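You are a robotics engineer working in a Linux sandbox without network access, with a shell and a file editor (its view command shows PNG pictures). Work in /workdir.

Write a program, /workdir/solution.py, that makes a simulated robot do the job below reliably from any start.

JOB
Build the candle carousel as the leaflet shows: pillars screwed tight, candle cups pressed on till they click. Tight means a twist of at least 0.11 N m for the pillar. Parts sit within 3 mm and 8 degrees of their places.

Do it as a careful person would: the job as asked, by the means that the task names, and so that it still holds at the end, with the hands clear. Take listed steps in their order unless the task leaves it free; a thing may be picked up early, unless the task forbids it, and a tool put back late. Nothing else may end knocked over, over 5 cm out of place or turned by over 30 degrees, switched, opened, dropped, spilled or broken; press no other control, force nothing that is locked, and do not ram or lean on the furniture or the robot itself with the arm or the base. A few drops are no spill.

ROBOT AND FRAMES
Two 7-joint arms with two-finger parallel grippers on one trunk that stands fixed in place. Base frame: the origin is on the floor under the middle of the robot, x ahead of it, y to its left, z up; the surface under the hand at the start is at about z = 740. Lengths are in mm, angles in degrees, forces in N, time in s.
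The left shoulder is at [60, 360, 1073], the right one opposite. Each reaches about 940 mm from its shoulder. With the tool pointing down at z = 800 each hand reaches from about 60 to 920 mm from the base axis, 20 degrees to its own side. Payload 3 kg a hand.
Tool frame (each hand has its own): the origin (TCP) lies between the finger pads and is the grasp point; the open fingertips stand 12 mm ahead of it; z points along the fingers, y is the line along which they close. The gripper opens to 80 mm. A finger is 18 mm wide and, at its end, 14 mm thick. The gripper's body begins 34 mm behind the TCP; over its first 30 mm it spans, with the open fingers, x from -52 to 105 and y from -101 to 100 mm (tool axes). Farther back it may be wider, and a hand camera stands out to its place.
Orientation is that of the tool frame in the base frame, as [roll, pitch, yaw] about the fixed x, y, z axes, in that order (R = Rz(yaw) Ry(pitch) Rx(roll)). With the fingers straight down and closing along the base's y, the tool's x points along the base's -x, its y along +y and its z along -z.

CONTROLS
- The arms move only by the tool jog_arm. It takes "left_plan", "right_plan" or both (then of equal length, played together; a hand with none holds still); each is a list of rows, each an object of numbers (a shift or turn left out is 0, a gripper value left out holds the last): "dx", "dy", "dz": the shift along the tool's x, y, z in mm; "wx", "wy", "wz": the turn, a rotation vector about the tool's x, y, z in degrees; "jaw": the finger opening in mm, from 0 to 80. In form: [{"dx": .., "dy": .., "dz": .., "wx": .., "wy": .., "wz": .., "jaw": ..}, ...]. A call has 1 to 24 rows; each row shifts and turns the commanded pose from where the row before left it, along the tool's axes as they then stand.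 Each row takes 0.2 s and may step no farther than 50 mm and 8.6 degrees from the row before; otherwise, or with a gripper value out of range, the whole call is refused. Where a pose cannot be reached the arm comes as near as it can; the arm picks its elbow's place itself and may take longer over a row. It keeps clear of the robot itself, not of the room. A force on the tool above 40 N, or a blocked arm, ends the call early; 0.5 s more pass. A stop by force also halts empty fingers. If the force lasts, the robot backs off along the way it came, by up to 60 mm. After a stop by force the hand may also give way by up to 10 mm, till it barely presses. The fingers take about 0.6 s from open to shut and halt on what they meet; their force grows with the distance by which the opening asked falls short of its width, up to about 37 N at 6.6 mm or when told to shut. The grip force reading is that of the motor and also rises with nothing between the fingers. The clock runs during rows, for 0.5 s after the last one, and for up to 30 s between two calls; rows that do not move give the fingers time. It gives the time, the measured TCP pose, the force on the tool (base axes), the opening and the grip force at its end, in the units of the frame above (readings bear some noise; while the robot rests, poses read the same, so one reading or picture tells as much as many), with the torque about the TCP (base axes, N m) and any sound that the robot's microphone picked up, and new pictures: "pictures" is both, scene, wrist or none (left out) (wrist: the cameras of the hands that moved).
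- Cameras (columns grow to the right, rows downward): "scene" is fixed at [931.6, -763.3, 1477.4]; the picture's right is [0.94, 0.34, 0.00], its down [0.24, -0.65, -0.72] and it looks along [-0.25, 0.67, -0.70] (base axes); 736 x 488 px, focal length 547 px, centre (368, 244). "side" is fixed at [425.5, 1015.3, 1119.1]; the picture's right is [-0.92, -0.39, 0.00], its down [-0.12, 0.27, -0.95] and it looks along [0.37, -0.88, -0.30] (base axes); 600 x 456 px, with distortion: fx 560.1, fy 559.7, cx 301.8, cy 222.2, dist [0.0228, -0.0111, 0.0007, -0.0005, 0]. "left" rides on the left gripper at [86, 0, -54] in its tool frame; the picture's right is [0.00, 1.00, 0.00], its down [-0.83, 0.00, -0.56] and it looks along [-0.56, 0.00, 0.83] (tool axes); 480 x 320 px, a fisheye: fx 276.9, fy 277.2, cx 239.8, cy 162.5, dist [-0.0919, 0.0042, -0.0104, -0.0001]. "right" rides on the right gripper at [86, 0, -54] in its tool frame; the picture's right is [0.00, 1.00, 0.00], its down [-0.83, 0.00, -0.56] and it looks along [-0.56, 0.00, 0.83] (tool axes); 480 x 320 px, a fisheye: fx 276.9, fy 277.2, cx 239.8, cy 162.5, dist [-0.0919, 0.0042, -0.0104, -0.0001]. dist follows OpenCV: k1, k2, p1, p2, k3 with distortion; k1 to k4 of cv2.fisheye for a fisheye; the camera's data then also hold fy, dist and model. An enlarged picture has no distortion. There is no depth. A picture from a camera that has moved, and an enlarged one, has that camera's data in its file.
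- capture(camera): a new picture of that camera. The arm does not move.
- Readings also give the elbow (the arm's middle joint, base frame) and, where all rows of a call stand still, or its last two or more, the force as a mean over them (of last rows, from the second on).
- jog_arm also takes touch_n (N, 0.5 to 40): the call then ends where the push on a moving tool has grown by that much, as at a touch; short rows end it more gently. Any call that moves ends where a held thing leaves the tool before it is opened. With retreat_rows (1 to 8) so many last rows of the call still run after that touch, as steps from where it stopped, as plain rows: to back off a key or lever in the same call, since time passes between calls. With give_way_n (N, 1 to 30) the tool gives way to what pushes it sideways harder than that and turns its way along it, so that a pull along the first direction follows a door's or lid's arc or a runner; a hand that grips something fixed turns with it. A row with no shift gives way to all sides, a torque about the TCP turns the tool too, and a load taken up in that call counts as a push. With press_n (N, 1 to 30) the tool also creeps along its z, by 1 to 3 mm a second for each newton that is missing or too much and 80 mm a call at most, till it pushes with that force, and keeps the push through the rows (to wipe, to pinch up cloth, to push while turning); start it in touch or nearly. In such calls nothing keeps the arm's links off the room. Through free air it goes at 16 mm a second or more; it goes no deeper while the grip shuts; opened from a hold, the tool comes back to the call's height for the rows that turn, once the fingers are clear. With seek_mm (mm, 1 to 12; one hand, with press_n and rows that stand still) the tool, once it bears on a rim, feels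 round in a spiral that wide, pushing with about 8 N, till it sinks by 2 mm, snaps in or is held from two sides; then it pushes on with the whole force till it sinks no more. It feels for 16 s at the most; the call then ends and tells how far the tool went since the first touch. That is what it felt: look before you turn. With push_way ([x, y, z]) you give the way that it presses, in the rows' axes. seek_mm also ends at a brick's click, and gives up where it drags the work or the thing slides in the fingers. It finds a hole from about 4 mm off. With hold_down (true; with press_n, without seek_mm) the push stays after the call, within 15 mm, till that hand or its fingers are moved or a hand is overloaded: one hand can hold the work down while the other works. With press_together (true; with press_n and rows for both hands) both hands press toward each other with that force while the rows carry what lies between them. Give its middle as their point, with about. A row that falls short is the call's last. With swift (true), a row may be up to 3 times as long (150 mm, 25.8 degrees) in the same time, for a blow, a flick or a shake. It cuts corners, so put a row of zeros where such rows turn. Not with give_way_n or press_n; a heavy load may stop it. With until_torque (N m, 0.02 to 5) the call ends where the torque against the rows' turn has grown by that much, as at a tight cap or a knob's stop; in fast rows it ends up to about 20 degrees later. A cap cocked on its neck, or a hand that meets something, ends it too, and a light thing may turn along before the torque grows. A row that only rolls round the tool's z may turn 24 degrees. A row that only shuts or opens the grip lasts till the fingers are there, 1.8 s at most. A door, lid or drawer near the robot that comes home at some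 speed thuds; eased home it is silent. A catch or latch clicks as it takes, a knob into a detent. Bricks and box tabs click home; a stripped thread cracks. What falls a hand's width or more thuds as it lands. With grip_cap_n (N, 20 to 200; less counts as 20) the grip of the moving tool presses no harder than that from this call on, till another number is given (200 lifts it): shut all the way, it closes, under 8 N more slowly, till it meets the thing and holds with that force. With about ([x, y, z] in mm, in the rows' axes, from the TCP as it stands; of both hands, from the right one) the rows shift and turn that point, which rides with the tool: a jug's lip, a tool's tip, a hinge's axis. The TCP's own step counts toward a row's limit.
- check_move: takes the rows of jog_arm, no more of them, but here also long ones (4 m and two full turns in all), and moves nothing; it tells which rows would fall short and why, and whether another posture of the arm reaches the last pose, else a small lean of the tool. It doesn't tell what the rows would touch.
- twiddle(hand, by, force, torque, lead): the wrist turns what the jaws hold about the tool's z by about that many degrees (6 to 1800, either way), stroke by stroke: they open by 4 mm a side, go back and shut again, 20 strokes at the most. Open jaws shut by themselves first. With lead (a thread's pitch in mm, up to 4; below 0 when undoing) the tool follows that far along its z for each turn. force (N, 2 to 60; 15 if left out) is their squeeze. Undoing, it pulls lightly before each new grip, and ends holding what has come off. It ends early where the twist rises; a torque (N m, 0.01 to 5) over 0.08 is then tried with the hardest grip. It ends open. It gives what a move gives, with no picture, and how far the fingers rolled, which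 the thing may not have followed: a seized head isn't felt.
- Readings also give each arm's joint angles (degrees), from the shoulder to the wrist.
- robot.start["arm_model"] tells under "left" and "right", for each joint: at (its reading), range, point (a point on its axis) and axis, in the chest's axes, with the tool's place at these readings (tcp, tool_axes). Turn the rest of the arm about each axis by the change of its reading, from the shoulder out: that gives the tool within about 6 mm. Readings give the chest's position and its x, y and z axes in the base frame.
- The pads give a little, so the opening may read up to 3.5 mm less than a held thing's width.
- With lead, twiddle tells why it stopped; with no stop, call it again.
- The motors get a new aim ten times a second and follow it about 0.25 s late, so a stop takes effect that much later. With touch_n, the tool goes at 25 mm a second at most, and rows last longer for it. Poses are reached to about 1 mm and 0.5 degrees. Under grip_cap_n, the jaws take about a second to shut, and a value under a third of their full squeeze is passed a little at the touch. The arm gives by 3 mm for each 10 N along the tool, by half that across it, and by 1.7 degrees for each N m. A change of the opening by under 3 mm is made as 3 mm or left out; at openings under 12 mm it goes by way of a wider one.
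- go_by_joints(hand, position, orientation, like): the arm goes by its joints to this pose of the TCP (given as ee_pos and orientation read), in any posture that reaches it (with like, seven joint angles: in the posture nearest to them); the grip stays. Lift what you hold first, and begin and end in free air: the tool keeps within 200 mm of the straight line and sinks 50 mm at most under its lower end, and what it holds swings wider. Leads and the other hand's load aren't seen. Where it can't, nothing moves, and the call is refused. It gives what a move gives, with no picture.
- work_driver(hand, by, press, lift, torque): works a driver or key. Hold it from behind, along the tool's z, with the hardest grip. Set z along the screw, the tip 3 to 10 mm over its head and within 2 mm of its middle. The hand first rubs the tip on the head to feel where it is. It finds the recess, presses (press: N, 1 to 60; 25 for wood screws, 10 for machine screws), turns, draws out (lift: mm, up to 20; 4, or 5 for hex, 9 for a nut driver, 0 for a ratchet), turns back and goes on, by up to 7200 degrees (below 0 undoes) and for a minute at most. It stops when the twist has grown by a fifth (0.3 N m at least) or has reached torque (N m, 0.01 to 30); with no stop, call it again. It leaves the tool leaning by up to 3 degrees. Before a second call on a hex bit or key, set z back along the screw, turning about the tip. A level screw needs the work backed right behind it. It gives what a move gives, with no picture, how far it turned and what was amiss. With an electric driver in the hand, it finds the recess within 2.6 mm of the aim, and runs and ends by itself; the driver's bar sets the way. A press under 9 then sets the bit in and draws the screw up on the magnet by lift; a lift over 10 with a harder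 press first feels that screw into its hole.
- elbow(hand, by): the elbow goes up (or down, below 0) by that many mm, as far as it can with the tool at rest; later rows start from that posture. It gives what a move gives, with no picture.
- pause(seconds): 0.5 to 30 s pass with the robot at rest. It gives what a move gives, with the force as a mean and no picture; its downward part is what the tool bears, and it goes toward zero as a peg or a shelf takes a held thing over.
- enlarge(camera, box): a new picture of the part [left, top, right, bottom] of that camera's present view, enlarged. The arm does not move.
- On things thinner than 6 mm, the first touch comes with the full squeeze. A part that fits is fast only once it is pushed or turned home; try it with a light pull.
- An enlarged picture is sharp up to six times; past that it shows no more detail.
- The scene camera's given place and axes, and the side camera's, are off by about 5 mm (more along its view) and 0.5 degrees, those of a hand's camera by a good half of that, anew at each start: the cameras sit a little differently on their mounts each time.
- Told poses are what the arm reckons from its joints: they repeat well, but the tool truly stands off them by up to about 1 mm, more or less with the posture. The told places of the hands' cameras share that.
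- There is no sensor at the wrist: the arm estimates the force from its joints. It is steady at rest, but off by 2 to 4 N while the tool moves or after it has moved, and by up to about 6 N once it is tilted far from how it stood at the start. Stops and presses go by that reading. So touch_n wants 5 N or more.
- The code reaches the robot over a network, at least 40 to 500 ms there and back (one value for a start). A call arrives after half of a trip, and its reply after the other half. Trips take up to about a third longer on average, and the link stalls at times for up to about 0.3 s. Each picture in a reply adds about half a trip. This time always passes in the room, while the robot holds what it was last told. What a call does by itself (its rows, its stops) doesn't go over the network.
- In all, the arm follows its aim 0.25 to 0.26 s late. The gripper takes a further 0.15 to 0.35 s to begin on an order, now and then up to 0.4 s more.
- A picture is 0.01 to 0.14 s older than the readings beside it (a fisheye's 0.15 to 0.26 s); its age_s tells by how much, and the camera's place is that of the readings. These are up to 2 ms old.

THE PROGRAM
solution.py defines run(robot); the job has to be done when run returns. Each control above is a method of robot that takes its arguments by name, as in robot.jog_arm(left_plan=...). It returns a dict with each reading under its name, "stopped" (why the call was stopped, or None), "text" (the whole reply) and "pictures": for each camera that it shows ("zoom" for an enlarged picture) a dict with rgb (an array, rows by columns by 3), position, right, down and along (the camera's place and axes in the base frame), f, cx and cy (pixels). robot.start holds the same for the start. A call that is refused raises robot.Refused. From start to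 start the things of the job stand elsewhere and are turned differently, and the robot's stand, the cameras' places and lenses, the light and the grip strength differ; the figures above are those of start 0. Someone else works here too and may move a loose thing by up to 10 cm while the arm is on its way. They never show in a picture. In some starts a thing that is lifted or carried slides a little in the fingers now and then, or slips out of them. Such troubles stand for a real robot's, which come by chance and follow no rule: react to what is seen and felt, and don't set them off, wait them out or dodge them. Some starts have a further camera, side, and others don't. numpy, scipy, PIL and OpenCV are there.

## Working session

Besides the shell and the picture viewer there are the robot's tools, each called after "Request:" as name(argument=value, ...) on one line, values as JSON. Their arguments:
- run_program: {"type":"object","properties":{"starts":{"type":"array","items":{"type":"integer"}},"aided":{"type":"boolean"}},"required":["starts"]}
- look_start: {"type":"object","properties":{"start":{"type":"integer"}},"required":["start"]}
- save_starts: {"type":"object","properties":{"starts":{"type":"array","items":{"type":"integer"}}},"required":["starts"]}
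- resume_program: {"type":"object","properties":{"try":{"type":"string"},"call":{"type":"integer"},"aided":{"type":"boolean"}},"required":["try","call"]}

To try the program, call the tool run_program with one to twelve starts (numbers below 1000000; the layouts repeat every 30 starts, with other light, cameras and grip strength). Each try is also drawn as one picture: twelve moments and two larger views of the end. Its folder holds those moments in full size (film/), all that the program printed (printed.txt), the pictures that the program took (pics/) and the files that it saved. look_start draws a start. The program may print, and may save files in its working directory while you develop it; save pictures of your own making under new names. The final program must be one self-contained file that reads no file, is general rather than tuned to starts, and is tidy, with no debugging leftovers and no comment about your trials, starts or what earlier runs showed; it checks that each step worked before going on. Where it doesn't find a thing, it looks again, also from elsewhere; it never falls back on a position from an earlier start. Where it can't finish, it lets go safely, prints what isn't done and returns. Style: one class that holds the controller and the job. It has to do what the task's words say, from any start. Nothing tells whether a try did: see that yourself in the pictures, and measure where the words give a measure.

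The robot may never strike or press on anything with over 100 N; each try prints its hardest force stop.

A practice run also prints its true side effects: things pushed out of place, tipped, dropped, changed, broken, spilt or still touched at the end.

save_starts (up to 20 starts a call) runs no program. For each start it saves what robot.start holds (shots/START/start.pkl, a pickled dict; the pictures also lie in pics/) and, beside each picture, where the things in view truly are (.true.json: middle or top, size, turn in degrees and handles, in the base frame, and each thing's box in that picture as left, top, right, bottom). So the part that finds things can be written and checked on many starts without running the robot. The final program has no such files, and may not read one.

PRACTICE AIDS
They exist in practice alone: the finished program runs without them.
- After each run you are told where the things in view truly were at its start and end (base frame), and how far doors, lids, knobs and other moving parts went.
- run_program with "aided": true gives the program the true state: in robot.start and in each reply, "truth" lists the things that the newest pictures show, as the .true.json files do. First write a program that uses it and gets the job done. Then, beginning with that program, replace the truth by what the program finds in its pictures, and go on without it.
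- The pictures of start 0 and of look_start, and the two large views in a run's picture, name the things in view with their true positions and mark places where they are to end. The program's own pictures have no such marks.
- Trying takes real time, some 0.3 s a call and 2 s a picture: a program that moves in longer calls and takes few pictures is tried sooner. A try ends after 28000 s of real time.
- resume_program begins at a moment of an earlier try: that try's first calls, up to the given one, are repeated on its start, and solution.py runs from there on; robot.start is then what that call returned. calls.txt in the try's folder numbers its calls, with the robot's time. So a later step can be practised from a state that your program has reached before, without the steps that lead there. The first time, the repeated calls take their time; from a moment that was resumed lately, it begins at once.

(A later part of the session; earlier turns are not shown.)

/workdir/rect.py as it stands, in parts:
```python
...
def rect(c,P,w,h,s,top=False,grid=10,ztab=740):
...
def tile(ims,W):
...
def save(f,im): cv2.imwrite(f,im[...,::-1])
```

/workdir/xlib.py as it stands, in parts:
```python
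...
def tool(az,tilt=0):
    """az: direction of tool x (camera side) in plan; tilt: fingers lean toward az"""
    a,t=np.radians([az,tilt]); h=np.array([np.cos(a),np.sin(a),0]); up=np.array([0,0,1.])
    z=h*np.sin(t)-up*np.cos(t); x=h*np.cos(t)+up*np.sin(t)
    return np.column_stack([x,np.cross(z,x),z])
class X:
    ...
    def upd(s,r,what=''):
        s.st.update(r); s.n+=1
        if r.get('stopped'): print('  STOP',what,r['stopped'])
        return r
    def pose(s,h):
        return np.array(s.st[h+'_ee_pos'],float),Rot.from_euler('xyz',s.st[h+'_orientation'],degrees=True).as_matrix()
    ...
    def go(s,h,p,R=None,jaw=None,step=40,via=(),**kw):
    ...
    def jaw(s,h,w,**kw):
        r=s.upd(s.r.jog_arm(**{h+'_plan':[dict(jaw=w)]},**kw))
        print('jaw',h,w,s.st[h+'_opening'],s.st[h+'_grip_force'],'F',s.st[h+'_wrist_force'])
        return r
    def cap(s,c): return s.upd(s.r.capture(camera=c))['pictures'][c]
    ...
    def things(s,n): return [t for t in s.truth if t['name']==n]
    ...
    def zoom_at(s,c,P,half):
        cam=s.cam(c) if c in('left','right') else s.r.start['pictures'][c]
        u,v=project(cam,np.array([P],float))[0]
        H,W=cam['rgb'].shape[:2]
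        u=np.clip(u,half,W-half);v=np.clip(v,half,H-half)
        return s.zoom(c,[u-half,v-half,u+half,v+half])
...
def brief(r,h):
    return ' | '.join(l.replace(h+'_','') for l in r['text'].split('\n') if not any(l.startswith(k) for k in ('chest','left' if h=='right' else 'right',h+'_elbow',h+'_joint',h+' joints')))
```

```bash
cd /workdir; cut -c1-520 $(ls -d runs/* | tail -1)/printed.txt | grep -v '^jaw'
```

```text
go left [ 734.5  158.  1000. ] err [-0.4  0.1  0.3] [-0.11  0.07 -0.15] F [-1.5, 2.2, -0.5] M [-0.19, -0.1, 0.13] j [3.2, 26.7, 9.7, 96.8, 31.6, 49.8, -87.9] t 2.9
go left [734.5 158.  777. ] err [ 0.3 -0.3 -0.1] None F [-0.8, 1.1, 1.7] M [0.09, 0.13, 0.07] j [2.7, 49.3, 12.5, 94.3, 37.4, 31.8, -101.1] t 4.9
go right [ 798 -285  950] err [-0.5  0.  -1. ] [-0.21  0.06  0.  ] F [0.6, 0.3, 0.6] M [0.04, 0.17, 0.04] j [3.3, 42.0, 3.6, 74.4, -3.0, 63.8, -2.6] t 9.2
go right [ 798 -285  869] err [0.  0.2 0.4] [ 0.06  0.21 -0.1 ] F [0.5, -0.4, 1.5] M [0.12, 0.03, 0.31] j [3.3, 48.1, 3.5, 75.9, -3.0, 56.3, -2.6] t 10.4
go right [ 798 -285  920] err [ 0.2  0.7 -0.4] None F [1.3, 0.0, -1.1] M [0.01, 0.13, 0.09] j [3.0, 44.0, 3.8, 75.5, -2.5, 60.6, -2.9] t 13.1
FREE 24 0.1 time_s: 14.8 | ee_pos: [798.5, -284.0, 919.9] | orientation: [-179.9, 0.1, 94.5] | wrist_force: [0.8, 0.8, -0.7] | moment: [-0.13, 0.07, 0.05] | opening: 18.4 | grip_force: 31.8
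  STOP  stopped in row 2 (right hand): the torque grew by the amount asked; the commanded pose is now the measured one
FREE -8 0.05 time_s: 15.7 | ee_pos: [798.1, -284.3, 919.8] | orientation: [-179.9, 0.0, 95.4] | wrist_force: [0.4, 0.3, -0.1] | moment: [-0.01, 0.07, 0.15] | opening: 18.4 | grip_force: 32.4 | stopped in row 2 (right hand): the torque grew by the amount asked; the commanded pose is now the measured one
FREE 8 0.1 time_s: 17.2 | ee_pos: [798.0, -284.0, 919.9] | orientation: [-179.9, 0.0, 63.8] | wrist_force: [-0.4, 1.5, -1.9] | moment: [-0.16, -0.25, 0.0] | opening: 18.4 | grip_force: 31.5
FREE -24 0.2 time_s: 18.8 | ee_pos: [798.0, -284.5, 920.3] | orientation: [179.8, 0.1, 158.6] | wrist_force: [0.6, 0.6, 0.4] | moment: [-0.12, 0.04, 0.06] | opening: 18.4 | grip_force: 31.7
FREE 2 0.05 time_s: 20.2 | ee_pos: [798.1, -284.7, 920.0] | orientation: [179.8, 0.2, 151.9] | wrist_force: [-1.0, 0.6, -0.1] | moment: [0.01, -0.2, 0.08] | opening: 18.4 | grip_force: 32.1
go right [739.5  16.  920. ] err [2.  0.6 0.6] [-0.02  0.45 -0.5 ] F [0.1, -0.5, 1.2] M [0.1, 0.17, 0.02] j [16.1, 56.5, 23.3, 56.6, -20.2, 70.8, -83.0] t 24.9
go right [739.5  16.  897. ] err [-0.2  0.4  0.3] [-0.07 -0.27  0.  ] F [1.4, 0.4, -1.0] M [0.09, 0.27, 0.06] j [15.8, 56.7, 22.9, 60.0, -21.0, 66.8, -82.6] t 25.8
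  STOP go stopped in row 1 (right hand): the force on the tool changed by as much as was asked; the commanded pose now lies on the row's line, as far along as the tool got
go right [739.5  16.  878. ] err [-0.9  0.5  6.4] None F [1.1, 2.5, 3.0] M [0.01, 0.09, 0.1] j [15.7, 57.5, 22.8, 60.4, -21.0, 65.5, -82.6] t 27.4
   TRUE [('carousel base', [737.0, 86.0, 761.0], -88.0, 0), ('pillar', [739.0, 16.0, 835.0], 110.0, 0)]
  STOP  stopped in row 10 (right hand): the torque grew by the amount asked; the commanded pose is now the measured one
TURN time_s: 30.9 | ee_pos: [739.6, 16.6, 883.4] | orientation: [-179.9, 0.2, 120.7] | wrist_force: [0.2, 1.6, -0.1] | moment: [-0.14, 0.06, 0.04] | opening: 18.4 | grip_force: 32.3 | stopped in row 10 (right hand): the torque grew by the amount asked; the commanded pose is now the measured one
   TRUE [('carousel base', [738.0, 86.0, 761.0], -88.0, 0), ('pillar', [740.0, 16.0, 834.0], -70.0, 0)]
  STOP  stopped in row 15 (right hand): the torque grew by the amount asked; the commanded pose is now the measured one
TIGHT 0.11 time_s: 35.9 | ee_pos: [739.6, 16.6, 883.3] | orientation: [-179.9, 0.2, 94.5] | wrist_force: [-1.3, 1.7, 1.2] | moment: [-0.18, -0.1, 0.09] | opening: 18.4 | grip_force: 31.9 | stopped in row 15 (right hand): the torque grew by the amount asked; the commanded pose is now the measured one
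   TRUE [('carousel base', [738.0, 86.0, 761.0], -88.0, 0), ('pillar', [740.0, 16.0, 834.0], -96.0, 0)]
TIGHT 0.15 time_s: 43.5 | ee_pos: [738.8, 16.8, 883.3] | orientation: [-179.9, 0.2, 67.9] | wrist_force: [-0.7, -0.1, 0.8] | moment: [0.11, 0.14, 0.18] | opening: 18.4 | grip_force: 31.6
   TRUE [('carousel base', [737.0, 86.0, 762.0], -88.0, 0), ('pillar', [739.0, 16.0, 834.0], -124.0, 0)]
TIGHT 0.2 time_s: 50.9 | ee_pos: [731.6, 16.8, 883.3] | orientation: [179.8, -0.6, 65.8] | wrist_force: [1.1, 0.1, 0.5] | moment: [0.47, 0.15, 0.15] | opening: 18.4 | grip_force: 31.6
   TRUE [('carousel base', [733.0, 86.0, 761.0], -91.0, 0), ('pillar', [732.0, 16.0, 834.0], -126.0, 0)]
TIGHT 0.3 time_s: 57.5 | ee_pos: [721.5, 21.8, 884.3] | orientation: [179.6, -1.1, 65.4] | wrist_force: [0.8, -8.6, 0.5] | moment: [0.09, 0.21, -0.01] | opening: 18.4 | grip_force: 31.8
   TRUE [('carousel base', [728.0, 90.0, 762.0], -96.0, 0), ('pillar', [722.0, 21.0, 835.0], -127.0, 0)]
```

```bash
cd /workdir; cat > e1.py <<'E'
def run(robot):
    x=X(robot); x.truth=robot.start['truth']
    def yaw():
        x.cap('right'); t=x.st['truth']
        print('   TRUE',[(q['centre'],q['yaw'],q['tilt']) for q in t if q['name']=='carousel base' or q['name']=='pillar' and q['centre'][1]>-100])
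    h='right'
    b=np.array(x.things('carousel base')[0]['centre']); a=np.radians(x.things('carousel base')[0]['yaw'])
    st=b[:2]+71*np.array([np.cos(a),np.sin(a)])
    P=max(x.things('pillar'),key=lambda t:t['centre'][1])['centre']
    x.go('left',[b[0],b[1]+92,900],tool(100,-25),jaw=0,via=[([b[0],b[1]+92,1050],tool(100,-25))])
    x.go('left',[b[0],b[1]+92,780])
    r=x.upd(robot.jog_arm(left_plan=[{}]*6,press_n=15,hold_down=True,push_way=[float(v) for v in tool(100,-25).T@[0,0,-1]])); print('HOLD',brief(r,'left'))
    x.go(h,[P[0],P[1],869],tool(190),jaw=34,via=[([P[0],P[1],950],tool(190))])
    x.jaw(h,0)
    x.go(h,[*st,897],tool(330),via=[([P[0],P[1],1000],None),([*st,1000],tool(330))])
    x.go(h,[*st,878],touch_n=6)
    yaw()
    for i in range(3):
        r=x.upd(robot.jog_arm(right_plan=[dict(wz=20,dz=20/360*.8)]*12)); print('TURN',brief(r,h),x.st['right_joint angles'])
        r=x.upd(robot.jog_arm(right_plan=[dict(jaw=31)]+[dict(wz=-24)]*10+[dict(jaw=0)]))
    yaw()
    for tq in (.11,.16,.25,.4,.7):
        r=x.upd(robot.twiddle(hand=h,by=400,force=30,torque=tq,lead=0.8)); print('TW',tq,brief(r,h))
        yaw()
E
cat xlib.py e1.py > solution.py
```

```text
(no output)
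```

Request:
run_program(starts=[3,33,63], aided=true)

```text
start 3: the program ran to its end; ended at 169 s after 26 calls; force stops 1, the hardest at 40 N; side effects: none; picture: runs/010_start3/film.png
truly, at the start (base frame, mm): carousel base middle [737.0, 87.0, 761.0], turned -88.0 degrees; carousel platter middle [652.0, 346.0, 825.0], turned 18.0 degrees; dog figure middle [668.0, -257.0, 763.0], turned -21.0 degrees; doghouse figure middle [912.0, -233.0, 762.0], turned -167.0 degrees; fir tree figure middle [678.0, -186.0, 766.0], turned 17.0 degrees; crossbeam middle [651.0, 572.0, 746.0], turned 96.0 degrees; fan wheel middle [849.0, 314.0, 765.0], turned -82.0 degrees; red candle middle [795.0, -111.0, 786.0], turned -89.0 degrees; red candle middle [796.0, -153.0, 786.0], turned -89.0 degrees; red candle middle [796.0, -195.0, 786.0], turned -89.0 degrees; red candle middle [797.0, -237.0, 786.0], turned -89.0 degrees; pillar middle [798.0, -285.0, 819.0], turned 1.0 degrees; pillar middle [799.0, -335.0, 819.0], turned 1.0 degrees; candle cup middle [594.0, -77.0, 754.0], turned 11.0 degrees; candle cup middle [585.0, 185.0, 754.0], turned -167.0 degrees; candle cup middle [676.0, -97.0, 754.0], turned -66.0 degrees
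truly, at the end (base frame, mm): carousel base middle [805.0, -7.0, 761.0], turned 160.0 degrees; carousel platter middle [652.0, 346.0, 825.0], turned 18.0 degrees; dog figure middle [668.0, -257.0, 763.0], turned -21.0 degrees; doghouse figure middle [912.0, -233.0, 762.0], turned -167.0 degrees; fir tree figure middle [658.0, -195.0, 766.0], turned 8.0 degrees; crossbeam middle [651.0, 572.0, 746.0], turned 96.0 degrees; fan wheel middle [849.0, 314.0, 765.0], turned -82.0 degrees; red candle middle [697.0, -194.0, 786.0], turned -66.0 degrees; red candle middle [714.0, -232.0, 786.0], turned -66.0 degrees; red candle middle [731.0, -271.0, 786.0], turned -66.0 degrees; red candle middle [748.0, -309.0, 786.0], turned -66.0 degrees; pillar middle [739.0, 17.0, 832.0], turned 29.0 degrees; pillar middle [788.0, -398.0, 819.0], turned 24.0 degrees; candle cup middle [560.0, -65.0, 754.0], turned -18.0 degrees; candle cup middle [585.0, 185.0, 754.0], turned -167.0 degrees; candle cup middle [577.0, -95.0, 754.0], turned -161.0 degrees
1, the hardest at 40 N [36.5, 56.1, -12.7, 60.4, 11.5, 64.7, 114.3]
TURN time_s: 38.8 | ee_pos: [739.2, 16.0, 883.5] | orientation: [180.0, 0.1, 90.2] | wrist_force: [1.9, 1.6, -0.9] | moment: [-0.19, 0.31, 0.08] | opening: 18.4 | grip_force: 32.3 | stops so far: 1, the hardest at 40 N [36.5, 56.2, -12.8, 60.2, 11.7, 64.7, 114.0]
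   TRUE [([739.0, 85.0, 761.0], -89.0, 0), ([740.0, 16.0, 833.0], 139.0, 0)]
  STOP  the twist at the wrist rose to the torque asked for
TW 0.11 time_s: 69.6 | ee_pos: [738.6, 16.3, 881.9] | orientation: [-179.7, 0.4, -139.3] | wrist_force: [0.2, 0.3, 0.0] | mean force: [0.21, 0.4, -0.06] | moment: [-0.15, 0.04, -0.01] | opening: 29.2 | grip_force: 0.1 | stops so far: 1, the hardest at 40 N | fingers rolled: 331.0 | strokes: 4 | stopped: the twist at the wrist rose to the torque asked for
   TRUE [([738.0, 86.0, 761.0], -89.0, 0), ([739.0, 16.0, 832.0], 147.0, 0)]
  STOP  the twist at the wrist rose to the torque asked for
TW 0.16 time_s: 81.5 | ee_pos: [738.5, 16.0, 882.0] | orientation: [-179.8, 0.3, -140.4] | wrist_force: [0.6, 0.7, -0.9] | mean force: [0.6, 0.59, -0.77] | moment: [0.18, 0.03, 0.01] | opening: 29.2 | grip_force: 0.2 | stops so far: 1, the hardest at 40 N | fingers rolled: 2.0 | strokes: 2 | stopped: the twist at the wrist rose to the torque asked for
   TRUE [([739.0, 86.0, 761.0], -90.0, 0), ([739.0, 16.0, 832.0], 145.0, 0)]
TW 0.25 time_s: 112.7 | ee_pos: [738.1, 16.3, 881.8] | orientation: [-179.8, 0.4, 179.5] | wrist_force: [1.8, 0.8, 1.2] | mean force: [1.48, 0.85, 1.3] | moment: [0.0, 0.38, 0.25] | opening: 29.2 | grip_force: 0.1 | stops so far: 1, the hardest at 40 N | fingers rolled: 400.0 | strokes: 4
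   TRUE [([774.0, 76.0, 761.0], -120.0, 0), ([739.0, 16.0, 832.0], 108.0, 0)]
TW 0.4 time_s: 141.0 | ee_pos: [737.7, 15.5, 881.7] | orientation: [-179.6, 0.6, 139.5] | wrist_force: [0.1, 0.7, -0.8] | mean force: [0.11, 0.74, -0.82] | moment: [-0.03, 0.0, 0.06] | opening: 29.2 | grip_force: 0.0 | stops so far: 1, the hardest at 40 N | fingers rolled: 400.0 | strokes: 3
   TRUE [([804.0, 39.0, 761.0], -160.0, 0), ([738.0, 15.0, 832.0], 69.0, 0)]
TW 0.7 time_s: 168.6 | ee_pos: [738.2, 17.7, 881.5] | orientation: [-179.7, 0.5, 99.2] | wrist_force: [1.1, -0.3, 0.3] | mean force: [1.27, -0.29, 0.52] | moment: [0.18, 0.27, 0.15] | opening: 29.2 | grip_force: 0.1 | stops so far: 1, the hardest at 40 N | fingers rolled: 400.0 | strokes: 3
   TRUE [([805.0, -7.0, 761.0], 160.0, 0), ([739.0, 17.0, 832.0], 29.0, 0)]

start 33: the program ran to its end; ended at 162 s after 26 calls; force stops 0; side effects: carousel base is still touched; picture: runs/010_start33/film.png
truly, at the start (base frame, mm): carousel base middle [737.0, 87.0, 761.0], turned -88.0 degrees; carousel platter middle [652.0, 346.0, 825.0], turned 18.0 degrees; dog figure middle [668.0, -257.0, 763.0], turned -21.0 degrees; doghouse figure middle [912.0, -233.0, 762.0], turned -167.0 degrees; fir tree figure middle [678.0, -186.0, 766.0], turned 17.0 degrees; crossbeam middle [651.0, 572.0, 746.0], turned 96.0 degrees; fan wheel middle [849.0, 314.0, 765.0], turned -82.0 degrees; red candle middle [795.0, -111.0, 786.0], turned -89.0 degrees; red candle middle [796.0, -153.0, 786.0], turned -89.0 degrees; red candle middle [796.0, -195.0, 786.0], turned -89.0 degrees; red candle middle [797.0, -237.0, 786.0], turned -89.0 degrees; pillar middle [798.0, -285.0, 819.0], turned 1.0 degrees; pillar middle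 [799.0, -335.0, 819.0], turned 1.0 degrees; candle cup middle [594.0, -77.0, 754.0], turned 11.0 degrees; candle cup middle [585.0, 185.0, 754.0], turned -167.0 degrees; candle cup middle [676.0, -97.0, 754.0], turned -66.0 degrees
truly, at the end (base frame, mm): carousel base middle [735.0, 86.0, 761.0], turned -90.0 degrees; carousel platter middle [652.0, 346.0, 825.0], turned 18.0 degrees; dog figure middle [668.0, -257.0, 763.0], turned -21.0 degrees; doghouse figure middle [912.0, -233.0, 762.0], turned -167.0 degrees; fir tree figure middle [678.0, -186.0, 766.0], turned 17.0 degrees; crossbeam middle [651.0, 572.0, 746.0], turned 96.0 degrees; fan wheel middle [849.0, 314.0, 765.0], turned -82.0 degrees; red candle middle [795.0, -111.0, 786.0], turned -89.0 degrees; red candle middle [795.0, -153.0, 786.0], turned -89.0 degrees; red candle middle [796.0, -195.0, 786.0], turned -89.0 degrees; red candle middle [797.0, -237.0, 786.0], turned -89.0 degrees; pillar middle [735.0, 16.0, 832.0], turned 140.0 degrees; pillar middle [798.0, -335.0, 819.0], turned 1.0 degrees; candle cup middle [594.0, -77.0, 754.0], turned 11.0 degrees; candle cup middle [585.0, 185.0, 754.0], turned -167.0 degrees; candle cup middle [676.0, -97.0, 754.0], turned -66.0 degrees
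 [-0.8, -3.6, -1.3] | moment: [-0.13, 0.02, -0.01] | opening: 18.3 | grip_force: 35.0 [36.5, 56.4, -12.9, 60.3, 11.8, 64.6, 114.4]
   TRUE [([737.0, 86.0, 761.0], -88.0, 0), ([739.0, 16.0, 832.0], 139.0, 0)]
  STOP  the twist at the wrist rose to the torque asked for
TW 0.11 time_s: 69.1 | ee_pos: [737.2, 14.8, 881.5] | orientation: [180.0, 0.0, -138.5] | wrist_force: [1.2, 0.0, -1.4] | mean force: [1.14, -0.09, -1.3] | moment: [0.09, -0.03, 0.1] | opening: 29.4 | grip_force: 0.1 | fingers rolled: 330.0 | strokes: 4 | stopped: the twist at the wrist rose to the torque asked for
   TRUE [([737.0, 86.0, 761.0], -89.0, 0), ([738.0, 16.0, 832.0], 146.0, 0)]
  STOP  the twist at the wrist rose to the torque asked for
TW 0.16 time_s: 81.6 | ee_pos: [737.7, 15.0, 881.6] | orientation: [-179.9, 0.2, -142.9] | wrist_force: [1.4, -1.0, -0.5] | mean force: [1.36, -1.1, -1.03] | moment: [0.11, 0.06, -0.02] | opening: 29.4 | grip_force: 0.0 | fingers rolled: 2.0 | strokes: 2 | stopped: the twist at the wrist rose to the torque asked for
   TRUE [([737.0, 86.0, 761.0], -89.0, 0), ([738.0, 16.0, 832.0], 142.0, 0)]
  STOP  the twist at the wrist rose to the torque asked for
TW 0.25 time_s: 93.8 | ee_pos: [736.6, 14.3, 882.1] | orientation: [180.0, 0.4, -148.2] | wrist_force: [1.4, -0.8, -0.1] | mean force: [1.49, 0.2, -0.77] | moment: [0.01, 0.24, -0.16] | opening: 29.4 | grip_force: 0.2 | fingers rolled: 2.0 | strokes: 2 | stopped: the twist at the wrist rose to the torque asked for
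   TRUE [([737.0, 86.0, 761.0], -89.0, 0), ([738.0, 16.0, 831.0], 141.0, 0)]
  STOP  the twist at the wrist rose to the torque asked for
TW 0.4 time_s: 134.7 | ee_pos: [738.2, 16.2, 881.7] | orientation: [180.0, 0.4, -125.6] | wrist_force: [-0.2, -0.9, -1.4] | mean force: [-0.29, -0.51, -2.14] | moment: [-0.08, -0.03, -0.01] | opening: 29.4 | grip_force: 0.0 | fingers rolled: 319.0 | strokes: 5 | stopped: the twist at the wrist rose to the torque asked for
   TRUE [([736.0, 86.0, 761.0], -89.0, 0), ([737.0, 16.0, 831.0], 140.0, 0)]
  STOP  it turns too hard, or the strokes slip, at about 0.40 N m
TW 0.7 time_s: 161.6 | ee_pos: [735.3, 16.1, 882.5] | orientation: [180.0, 0.7, -129.6] | wrist_force: [1.1, -1.1, -0.5] | mean force: [1.29, -0.76, -0.54] | moment: [0.15, 0.18, -0.02] | opening: 29.4 | grip_force: 0.0 | fingers rolled: 144.0 | strokes: 4 | stopped: it turns too hard, or the strokes slip, at about 0.40 N m
   TRUE [([735.0, 86.0, 761.0], -90.0, 0), ([735.0, 16.0, 832.0], 140.0, 0)]

start 63: the program ran to its end; ended at 146 s after 26 calls; force stops 0; side effects: carousel base is still touched; picture: runs/010_start63/film.png
truly, at the start (base frame, mm): carousel base middle [737.0, 87.0, 761.0], turned -88.0 degrees; carousel platter middle [652.0, 346.0, 825.0], turned 18.0 degrees; dog figure middle [668.0, -257.0, 763.0], turned -21.0 degrees; doghouse figure middle [912.0, -233.0, 762.0], turned -167.0 degrees; fir tree figure middle [678.0, -186.0, 766.0], turned 17.0 degrees; crossbeam middle [651.0, 572.0, 746.0], turned 96.0 degrees; fan wheel middle [849.0, 314.0, 765.0], turned -82.0 degrees; red candle middle [795.0, -111.0, 786.0], turned -89.0 degrees; red candle middle [796.0, -153.0, 786.0], turned -89.0 degrees; red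 candle middle [796.0, -195.0, 786.0], turned -89.0 degrees; red candle middle [797.0, -237.0, 786.0], turned -89.0 degrees; pillar middle [798.0, -285.0, 819.0], turned 1.0 degrees; pillar middle [799.0, -335.0, 819.0], turned 1.0 degrees; candle cup middle [594.0, -77.0, 754.0], turned 11.0 degrees; candle cup middle [585.0, 185.0, 754.0], turned -167.0 degrees; candle cup middle [676.0, -97.0, 754.0], turned -66.0 degrees
truly, at the end (base frame, mm): carousel base middle [735.0, 86.0, 761.0], turned -89.0 degrees; carousel platter middle [652.0, 346.0, 825.0], turned 18.0 degrees; dog figure middle [668.0, -257.0, 763.0], turned -21.0 degrees; doghouse figure middle [912.0, -233.0, 762.0], turned -167.0 degrees; fir tree figure middle [678.0, -186.0, 766.0], turned 17.0 degrees; crossbeam middle [651.0, 572.0, 746.0], turned 96.0 degrees; fan wheel middle [849.0, 314.0, 765.0], turned -82.0 degrees; red candle middle [795.0, -111.0, 786.0], turned -89.0 degrees; red candle middle [795.0, -153.0, 786.0], turned -89.0 degrees; red candle middle [796.0, -195.0, 786.0], turned -89.0 degrees; red candle middle [797.0, -237.0, 786.0], turned -89.0 degrees; pillar middle [736.0, 16.0, 831.0], turned 139.0 degrees; pillar middle [799.0, -335.0, 819.0], turned 1.0 degrees; candle cup middle [594.0, -77.0, 754.0], turned 11.0 degrees; candle cup middle [585.0, 185.0, 754.0], turned -167.0 degrees; candle cup middle [676.0, -97.0, 754.0], turned -66.0 degrees
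1, 0.6, -0.1] | moment: [0.05, 0.04, -0.01] | opening: 18.3 | grip_force: 28.9 [36.4, 56.4, -12.7, 60.1, 12.0, 64.8, 114.1]
   TRUE [([737.0, 86.0, 761.0], -88.0, 0), ([739.0, 16.0, 832.0], 136.0, 0)]
  STOP  the twist at the wrist rose to the torque asked for
TW 0.11 time_s: 68.0 | ee_pos: [738.2, 16.0, 883.5] | orientation: [179.7, 0.1, -136.5] | wrist_force: [0.4, -1.2, 0.0] | mean force: [0.48, -0.88, 0.12] | moment: [0.04, 0.2, -0.01] | opening: 29.3 | grip_force: 0.0 | fingers rolled: 330.0 | strokes: 4 | stopped: the twist at the wrist rose to the torque asked for
   TRUE [([737.0, 86.0, 761.0], -88.0, 0), ([739.0, 16.0, 832.0], 147.0, 0)]
  STOP  the twist at the wrist rose to the torque asked for
TW 0.16 time_s: 80.0 | ee_pos: [738.1, 15.8, 883.8] | orientation: [179.8, 0.3, -142.2] | wrist_force: [-0.9, -1.3, -0.9] | mean force: [-0.69, -1.03, -1.0] | moment: [-0.08, -0.12, 0.11] | opening: 29.3 | grip_force: 0.0 | fingers rolled: 2.0 | strokes: 2 | stopped: the twist at the wrist rose to the torque asked for
   TRUE [([737.0, 86.0, 761.0], -88.0, 0), ([739.0, 16.0, 832.0], 142.0, 0)]
  STOP  the twist at the wrist rose to the torque asked for
TW 0.25 time_s: 91.9 | ee_pos: [737.4, 15.5, 882.9] | orientation: [179.9, 0.6, -149.9] | wrist_force: [-0.5, -1.6, 0.2] | mean force: [-0.28, -1.43, 0.09] | moment: [0.09, 0.16, 0.08] | opening: 29.4 | grip_force: 0.0 | fingers rolled: 2.0 | strokes: 2 | stopped: the twist at the wrist rose to the torque asked for
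   TRUE [([737.0, 86.0, 761.0], -88.0, 0), ([738.0, 16.0, 831.0], 140.0, 0)]
  STOP  it turns too hard, or the strokes slip, at about 0.36 N m
TW 0.4 time_s: 118.7 | ee_pos: [738.0, 17.1, 883.0] | orientation: [-179.9, 0.8, -119.3] | wrist_force: [-0.4, -1.9, 0.3] | mean force: [0.07, -1.92, -0.1] | moment: [0.13, 0.1, -0.17] | opening: 29.4 | grip_force: 0.0 | fingers rolled: 124.0 | strokes: 4 | stopped: it turns too hard, or the strokes slip, at about 0.36 N m
   TRUE [([736.0, 86.0, 761.0], -89.0, 0), ([737.0, 16.0, 831.0], 140.0, 0)]
  STOP  it turns too hard, or the strokes slip, at about 0.33 N m
TW 0.7 time_s: 146.2 | ee_pos: [735.0, 15.6, 883.0] | orientation: [179.8, 0.8, -149.1] | wrist_force: [-0.1, -1.4, 0.7] | mean force: [0.37, -1.65, 0.66] | moment: [0.2, 0.07, 0.09] | opening: 29.3 | grip_force: 0.1 | fingers rolled: 170.0 | strokes: 4 | stopped: it turns too hard, or the strokes slip, at about 0.33 N m
   TRUE [([735.0, 86.0, 761.0], -89.0, 0), ([736.0, 16.0, 831.0], 139.0, 0)]
```

```bash
cd /workdir; for d in $(ls -d runs/* | tail -3); do echo $d; cut -c1-420 $d/printed.txt | grep -v '^jaw\|^go\|STOP' | sed 's/wrist_force[^|]*|//; s/orientation[^|]*|//'; done
```

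```text
runs/010_start3
HOLD time_s: 6.4 | ee_pos: [737.1, 178.6, 775.0] |   mean force: [-1.08, 1.67, 4.2] | moment: [0.01, 0.04, -0.04] | opening: 0.0 | grip_force: 0.0 | stops so far: 1, the hardest at 40 N | stopped in row 3 (left hand): the force on the tool passed its limit at 40 N (the readings are from after the stop); the commanded pose is now the measured one
   TRUE [([737.0, 86.0, 761.0], -88.0, 0), ([740.0, 16.0, 835.0], 140.0, 0)]
TURN time_s: 22.6 | ee_pos: [739.8, 15.9, 882.8] |   moment: [0.02, 0.01, 0.12] | opening: 18.4 | grip_force: 32.1 | stops so far: 1, the hardest at 40 N [36.3, 56.5, -12.4, 59.8, 11.2, 64.9, 113.8]
TURN time_s: 30.7 | ee_pos: [738.7, 15.9, 883.1] |   moment: [-0.06, 0.08, -0.1] | opening: 18.4 | grip_force: 32.2 | stops so far: 1, the hardest at 40 N [36.5, 56.1, -12.7, 60.4, 11.5, 64.7, 114.3]
TURN time_s: 38.8 | ee_pos: [739.2, 16.0, 883.5] |   moment: [-0.19, 0.31, 0.08] | opening: 18.4 | grip_force: 32.3 | stops so far: 1, the hardest at 40 N [36.5, 56.2, -12.8, 60.2, 11.7, 64.7, 114.0]
   TRUE [([739.0, 85.0, 761.0], -89.0, 0), ([740.0, 16.0, 833.0], 139.0, 0)]
TW 0.11 time_s: 69.6 | ee_pos: [738.6, 16.3, 881.9] |   mean force: [0.21, 0.4, -0.06] | moment: [-0.15, 0.04, -0.01] | opening: 29.2 | grip_force: 0.1 | stops so far: 1, the hardest at 40 N | fingers rolled: 331.0 | strokes: 4 | stopped: the twist at the wrist rose to the torque asked for
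   TRUE [([738.0, 86.0, 761.0], -89.0, 0), ([739.0, 16.0, 832.0], 147.0, 0)]
TW 0.16 time_s: 81.5 | ee_pos: [738.5, 16.0, 882.0] |   mean force: [0.6, 0.59, -0.77] | moment: [0.18, 0.03, 0.01] | opening: 29.2 | grip_force: 0.2 | stops so far: 1, the hardest at 40 N | fingers rolled: 2.0 | strokes: 2 | stopped: the twist at the wrist rose to the torque asked for
   TRUE [([739.0, 86.0, 761.0], -90.0, 0), ([739.0, 16.0, 832.0], 145.0, 0)]
TW 0.25 time_s: 112.7 | ee_pos: [738.1, 16.3, 881.8] |   mean force: [1.48, 0.85, 1.3] | moment: [0.0, 0.38, 0.25] | opening: 29.2 | grip_force: 0.1 | stops so far: 1, the hardest at 40 N | fingers rolled: 400.0 | strokes: 4
   TRUE [([774.0, 76.0, 761.0], -120.0, 0), ([739.0, 16.0, 832.0], 108.0, 0)]
TW 0.4 time_s: 141.0 | ee_pos: [737.7, 15.5, 881.7] |   mean force: [0.11, 0.74, -0.82] | moment: [-0.03, 0.0, 0.06] | opening: 29.2 | grip_force: 0.0 | stops so far: 1, the hardest at 40 N | fingers rolled: 400.0 | strokes: 3
   TRUE [([804.0, 39.0, 761.0], -160.0, 0), ([738.0, 15.0, 832.0], 69.0, 0)]
TW 0.7 time_s: 168.6 | ee_pos: [738.2, 17.7, 881.5] |   mean force: [1.27, -0.29, 0.52] | moment: [0.18, 0.27, 0.15] | opening: 29.2 | grip_force: 0.1 | stops so far: 1, the hardest at 40 N | fingers rolled: 400.0 | strokes: 3
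   TRUE [([805.0, -7.0, 761.0], 160.0, 0), ([739.0, 17.0, 832.0], 29.0, 0)]
runs/010_start33
HOLD time_s: 7.0 | ee_pos: [737.2, 180.2, 775.5] |   mean force: [-4.14, 1.74, 12.02] | still pressing with: 15 | moment: [-0.2, 0.04, 0.04] | opening: 0.0 | grip_force: 26.0
   TRUE [([737.0, 86.0, 761.0], -88.0, 0), ([739.0, 16.0, 835.0], 141.0, 0)]
TURN time_s: 23.3 | ee_pos: [739.6, 15.5, 881.5] |   moment: [-0.02, 0.09, 0.05] | opening: 18.3 | grip_force: 35.6 [36.3, 56.4, -12.5, 60.1, 11.6, 64.5, 114.6]
TURN time_s: 30.7 | ee_pos: [739.6, 15.1, 881.6] |   moment: [0.0, 0.29, 0.1] | opening: 18.3 | grip_force: 35.0 [36.4, 56.5, -12.8, 60.0, 11.6, 64.8, 114.5]
TURN time_s: 37.8 | ee_pos: [739.3, 15.2, 881.9] |   moment: [-0.13, 0.02, -0.01] | opening: 18.3 | grip_force: 35.0 [36.5, 56.4, -12.9, 60.3, 11.8, 64.6, 114.4]
   TRUE [([737.0, 86.0, 761.0], -88.0, 0), ([739.0, 16.0, 832.0], 139.0, 0)]
TW 0.11 time_s: 69.1 | ee_pos: [737.2, 14.8, 881.5] |   mean force: [1.14, -0.09, -1.3] | moment: [0.09, -0.03, 0.1] | opening: 29.4 | grip_force: 0.1 | fingers rolled: 330.0 | strokes: 4 | stopped: the twist at the wrist rose to the torque asked for
   TRUE [([737.0, 86.0, 761.0], -89.0, 0), ([738.0, 16.0, 832.0], 146.0, 0)]
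TW 0.16 time_s: 81.6 | ee_pos: [737.7, 15.0, 881.6] |   mean force: [1.36, -1.1, -1.03] | moment: [0.11, 0.06, -0.02] | opening: 29.4 | grip_force: 0.0 | fingers rolled: 2.0 | strokes: 2 | stopped: the twist at the wrist rose to the torque asked for
   TRUE [([737.0, 86.0, 761.0], -89.0, 0), ([738.0, 16.0, 832.0], 142.0, 0)]
TW 0.25 time_s: 93.8 | ee_pos: [736.6, 14.3, 882.1] |   mean force: [1.49, 0.2, -0.77] | moment: [0.01, 0.24, -0.16] | opening: 29.4 | grip_force: 0.2 | fingers rolled: 2.0 | strokes: 2 | stopped: the twist at the wrist rose to the torque asked for
   TRUE [([737.0, 86.0, 761.0], -89.0, 0), ([738.0, 16.0, 831.0], 141.0, 0)]
TW 0.4 time_s: 134.7 | ee_pos: [738.2, 16.2, 881.7] |   mean force: [-0.29, -0.51, -2.14] | moment: [-0.08, -0.03, -0.01] | opening: 29.4 | grip_force: 0.0 | fingers rolled: 319.0 | strokes: 5 | stopped: the twist at the wrist rose to the torque asked for
   TRUE [([736.0, 86.0, 761.0], -89.0, 0), ([737.0, 16.0, 831.0], 140.0, 0)]
TW 0.7 time_s: 161.6 | ee_pos: [735.3, 16.1, 882.5] |   mean force: [1.29, -0.76, -0.54] | moment: [0.15, 0.18, -0.02] | opening: 29.4 | grip_force: 0.0 | fingers rolled: 144.0 | strokes: 4 | stopped: it turns too hard, or the strokes slip, at about 0.40 N m
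   TRUE [([735.0, 86.0, 761.0], -90.0, 0), ([735.0, 16.0, 832.0], 140.0, 0)]
runs/010_start63
HOLD time_s: 6.9 | ee_pos: [737.8, 178.7, 774.9] |   mean force: [-0.58, -0.1, 12.23] | still pressing with: 15 | moment: [0.08, 0.29, 0.03] | opening: 0.0 | grip_force: 22.8
   TRUE [([737.0, 86.0, 761.0], -88.0, 0), ([739.0, 16.0, 834.0], 139.0, 0)]
TURN time_s: 22.2 | ee_pos: [739.2, 16.3, 882.8] |   moment: [-0.03, 0.02, 0.0] | opening: 18.3 | grip_force: 29.4 [36.4, 56.6, -12.8, 59.7, 11.9, 65.1, 114.1]
TURN time_s: 30.3 | ee_pos: [739.4, 16.2, 883.3] |   moment: [0.03, -0.12, 0.0] | opening: 18.3 | grip_force: 28.7 [36.4, 56.6, -12.8, 59.6, 12.1, 65.2, 114.4]
TURN time_s: 37.8 | ee_pos: [738.9, 16.1, 883.2] |   moment: [0.05, 0.04, -0.01] | opening: 18.3 | grip_force: 28.9 [36.4, 56.4, -12.7, 60.1, 12.0, 64.8, 114.1]
   TRUE [([737.0, 86.0, 761.0], -88.0, 0), ([739.0, 16.0, 832.0], 136.0, 0)]
TW 0.11 time_s: 68.0 | ee_pos: [738.2, 16.0, 883.5] |   mean force: [0.48, -0.88, 0.12] | moment: [0.04, 0.2, -0.01] | opening: 29.3 | grip_force: 0.0 | fingers rolled: 330.0 | strokes: 4 | stopped: the twist at the wrist rose to the torque asked for
   TRUE [([737.0, 86.0, 761.0], -88.0, 0), ([739.0, 16.0, 832.0], 147.0, 0)]
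TW 0.16 time_s: 80.0 | ee_pos: [738.1, 15.8, 883.8] |   mean force: [-0.69, -1.03, -1.0] | moment: [-0.08, -0.12, 0.11] | opening: 29.3 | grip_force: 0.0 | fingers rolled: 2.0 | strokes: 2 | stopped: the twist at the wrist rose to the torque asked for
   TRUE [([737.0, 86.0, 761.0], -88.0, 0), ([739.0, 16.0, 832.0], 142.0, 0)]
TW 0.25 time_s: 91.9 | ee_pos: [737.4, 15.5, 882.9] |   mean force: [-0.28, -1.43, 0.09] | moment: [0.09, 0.16, 0.08] | opening: 29.4 | grip_force: 0.0 | fingers rolled: 2.0 | strokes: 2 | stopped: the twist at the wrist rose to the torque asked for
   TRUE [([737.0, 86.0, 761.0], -88.0, 0), ([738.0, 16.0, 831.0], 140.0, 0)]
TW 0.4 time_s: 118.7 | ee_pos: [738.0, 17.1, 883.0] |   mean force: [0.07, -1.92, -0.1] | moment: [0.13, 0.1, -0.17] | opening: 29.4 | grip_force: 0.0 | fingers rolled: 124.0 | strokes: 4 | stopped: it turns too hard, or the strokes slip, at about 0.36 N m
   TRUE [([736.0, 86.0, 761.0], -89.0, 0), ([737.0, 16.0, 831.0], 140.0, 0)]
TW 0.7 time_s: 146.2 | ee_pos: [735.0, 15.6, 883.0] |   mean force: [0.37, -1.65, 0.66] | moment: [0.2, 0.07, 0.09] | opening: 29.3 | grip_force: 0.1 | fingers rolled: 170.0 | strokes: 4 | stopped: it turns too hard, or the strokes slip, at about 0.33 N m
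   TRUE [([735.0, 86.0, 761.0], -89.0, 0), ([736.0, 16.0, 831.0], 139.0, 0)]
```

```bash
cd /workdir; cat > e1.py <<'E'
import pickle
def run(robot):
    x=X(robot); x.truth=robot.start['truth']; S={}
    def shot(name,h,P,half): S[name]=(x.zoom_at(h,P,half),P)
    def true(n):
        x.cap('scene'); print('   TRUE',[(q['centre'],q['yaw'],q['tilt']) for q in x.st['truth'] if n in q['name']])
    def down(T): return [float(v) for v in T.T@[0,0,-1]]
    h='right'
    x.go(h,[600,-220,850],tool(180))
    x.go('left',[600,180,960],tool(270,85),via=[([560,220,1000],tool(270))])
    shot('hand_side','left',[600,-220,960],110)
    x.go(h,[600,-220,850],tool(270))
    shot('hand_front','left',[600,-220,960],110)
    x.go('left',[660,-20,850],tool(270,75))
    # dog, front to back
    T=tool(249,-30)
    x.go(h,[668,-257,850],T,jaw=44)
    shot('dog','right',[668,-257,764],50)
    x.go(h,[668,-257,765],T)
    shot('dog0','right',[668,-257,764],90)
    x.jaw(h,0)
    x.go(h,[668,-257,800])
    shot('dog1','right',[668,-257,799],90); true('dog ')
    x.go(h,[668,-257,765.5]); x.jaw(h,40); x.go(h,[668,-257,850]); true('dog ')
    T=tool(180,-30)
    x.go(h,[678,-186,764],T,jaw=40,via=[([678,-186,850],T)])
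    x.jaw(h,0)
    x.go(h,[678,-186,800])
    shot('tree1','right',[678,-186,799],90); shot('tree2','left',[678,-186,799],50); true('tree')
    x.go(h,[678,-186,764.5]); x.jaw(h,40); x.go(h,[678,-186,850])
    x.go('left',[675,190,850],tool(270,75))
    T=tool(180,-15)
    x.go(h,[676,-97,766],T,jaw=40,via=[([676,-97,850],T)])
    x.jaw(h,0)
    x.go(h,[675.6,21.2,800],via=[([676,-97,810],T),([675.6,21.2,810],T)])
    shot('cup1','right',[675.6,21.2,790],90); shot('cup2','left',[675.6,21.2,780],50)
    x.go(h,[675.6,21.2,783],touch_n=6); print(brief(x.st,h))
    for i in range(4):
        p,R=x.pose(h); x.go(h,p-[0,0,2.5]); print(brief(x.st,h))
        if 'click' in x.st['text'] or x.st['stopped']: break
    shot('cup3','left',[675.6,21.2,780],50)
    x.jaw(h,34); x.go(h,[675.6,21.2,900]); true('cup')
    T=tool(180,-10)
    x.go(h,[795,-111,798],T,jaw=26,via=[([795,-111,900],T)])
    x.jaw(h,0)
    x.go(h,[675.6,21.2,845],via=[([795,-111,900],T),([675.6,21.2,900],T)])
    shot('candle1','right',[675.6,21.2,810],110)
    x.go(h,[675.6,21.2,815],touch_n=6); print(brief(x.st,h))
    shot('candle2','left',[675.6,21.2,800],70)
    x.jaw(h,26); x.go(h,[675.6,21.2,900]); true('red')
    pickle.dump(S,open('dims.pkl','wb'))
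    print('.'*2500)
E
cat xlib.py e1.py > solution.py
```

```text
(no output)
```

Request:
run_program(starts=[3], aided=true)

```text
start 3: the program ran to its end; ended at 62 s after 51 calls; force stops 0; side effects: none; picture: runs/011_start3/film.png
truly, at the start (base frame, mm): carousel base middle [737.0, 87.0, 761.0], turned -88.0 degrees; carousel platter middle [652.0, 346.0, 825.0], turned 18.0 degrees; dog figure middle [668.0, -257.0, 763.0], turned -21.0 degrees; doghouse figure middle [912.0, -233.0, 762.0], turned -167.0 degrees; fir tree figure middle [678.0, -186.0, 766.0], turned 17.0 degrees; crossbeam middle [651.0, 572.0, 746.0], turned 96.0 degrees; fan wheel middle [849.0, 314.0, 765.0], turned -82.0 degrees; red candle middle [795.0, -111.0, 786.0], turned -89.0 degrees; red candle middle [796.0, -153.0, 786.0], turned -89.0 degrees; red candle middle [796.0, -195.0, 786.0], turned -89.0 degrees; red candle middle [797.0, -237.0, 786.0], turned -89.0 degrees; pillar middle [798.0, -285.0, 819.0], turned 1.0 degrees; pillar middle [799.0, -335.0, 819.0], turned 1.0 degrees; candle cup middle [594.0, -77.0, 754.0], turned 11.0 degrees; candle cup middle [585.0, 185.0, 754.0], turned -167.0 degrees; candle cup middle [676.0, -97.0, 754.0], turned -66.0 degrees
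truly, at the end (base frame, mm): carousel base middle [736.0, 86.0, 761.0], turned -88.0 degrees; carousel platter middle [661.0, 473.0, 825.0], turned 17.0 degrees; dog figure middle [673.0, -259.0, 763.0], turned -22.0 degrees; doghouse figure middle [912.0, -233.0, 762.0], turned -167.0 degrees; fir tree figure middle [677.0, -187.0, 766.0], turned 16.0 degrees; crossbeam middle [649.0, 610.0, 746.0], turned 97.0 degrees; fan wheel middle [849.0, 314.0, 765.0], turned -82.0 degrees; red candle middle [676.0, 21.0, 811.0], turned -89.0 degrees; red candle middle [796.0, -156.0, 786.0], turned -90.0 degrees; red candle middle [796.0, -195.0, 786.0], turned -89.0 degrees; red candle middle [797.0, -237.0, 786.0], turned -89.0 degrees; pillar middle [798.0, -285.0, 819.0], turned 1.0 degrees; pillar middle [799.0, -335.0, 819.0], turned 1.0 degrees; candle cup middle [594.0, -77.0, 754.0], turned 11.0 degrees; candle cup middle [585.0, 185.0, 754.0], turned -167.0 degrees; candle cup middle [676.0, 21.0, 775.0], turned -64.0 degrees
.....................................................................................................................................................................................................................................................................................................................................................................................................................................................................................................................................................................................................................................................................................................................................................................................................................................................................................................................................................................................................................................................................................................................................................................................................................................................................................................................................................................................................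..............................................................................................................................................................................................................................................................................................................................................................................................................................................................................................................................................................................................................................................................................................................................................................................................................................................................................................................................................................................................................................................................................................................................................................................................
```

```bash
cd /workdir; d=$(ls -d runs/* | tail -1); cut -c1-330 $d/printed.txt | grep -v '^go\|STOP\|^\.\.' | sed 's/orientation[^|]*|//;s/moment[^|]*|//'; cat > /tmp/v.py <<E
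import sys; sys.path.insert(0,'/workdir')
import pickle,glob
from rect import *
S=pickle.load(open('$d/dims.pkl','rb'))
def R(n,w,h,s,**k): return rect(S[n][0],S[n][1],w,h,s,**k)
save('/tmp/a.png',tile([R('hand_side',240,270,2.6,grid=20,ztab=850),R('hand_front',240,270,2.6,grid=20,ztab=850)]+[cv2.resize(S[n][0]['rgb'],(310,310),interpolation=cv2.INTER_AREA) for n in list(S)[2:]],1570))
E
python3 /tmp/v.py
```

```text
jaw right 0 18.7 32.1 F [0.1, -0.7, 1.0]
   TRUE [([670.0, -260.0, 799.0], -21.0, 3)]
jaw right 40 40.0 0.0 F [-0.7, 0.1, 0.4]
   TRUE [([673.0, -259.0, 763.0], -22.0, 0)]
jaw right 0 21.6 31.8 F [-0.3, 1.4, 0.3]
   TRUE [([676.0, -187.0, 802.0], 16.0, 1)]
jaw right 40 39.6 0.0 F [0.7, 0.7, 2.4]
jaw right 0 21.2 32.3 F [2.2, 0.9, 0.1]
time_s: 42.9 | ee_pos: [675.1, 21.6, 791.6] |  wrist_force: [0.6, 2.4, 0.6] |  opening: 21.2 | grip_force: 32.1 | stopped in row 1 (right hand): the force on the tool changed by as much as was asked; the commanded pose now lies on the row's line, as far along as th
time_s: 43.8 | ee_pos: [675.2, 21.7, 790.0] |  wrist_force: [0.0, 1.2, 1.2] |  opening: 21.2 | grip_force: 31.9
time_s: 44.7 | ee_pos: [675.3, 21.5, 787.7] |  wrist_force: [-2.1, 1.8, 1.7] |  opening: 21.2 | grip_force: 32.0
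time_s: 45.6 | ee_pos: [675.5, 21.8, 786.6] |  wrist_force: [-2.1, 2.2, 5.2] |  opening: 21.2 | grip_force: 31.7
time_s: 46.5 | ee_pos: [675.8, 22.0, 786.5] |  wrist_force: [-2.2, 2.9, 9.4] |  opening: 21.2 | grip_force: 32.1
jaw right 34 34.2 0.1 F [-1.2, 1.3, 2.2]
   TRUE [([594.0, -77.0, 754.0], 11.0, 0), ([585.0, 185.0, 754.0], -167.0, 0), ([676.0, 22.0, 775.0], -66.0, 0)]
jaw right 0 12.2 32.1 F [-0.9, 0.4, -0.5]
time_s: 59.0 | ee_pos: [676.4, 21.1, 822.9] |  wrist_force: [2.2, 2.2, 3.0] |  opening: 12.2 | grip_force: 32.1 | stopped in row 1 (right hand): the force on the tool changed by as much as was asked; the commanded pose now lies on the row's line, as far along as the
jaw right 26 26.3 0.0 F [1.0, 2.9, 0.9]
   TRUE [([676.0, 21.0, 811.0], -89.0, 0), ([796.0, -156.0, 786.0], -90.0, 7), ([796.0, -195.0, 786.0], -89.0, 0), ([797.0, -237.0, 786.0], -89.0, 0)]
```

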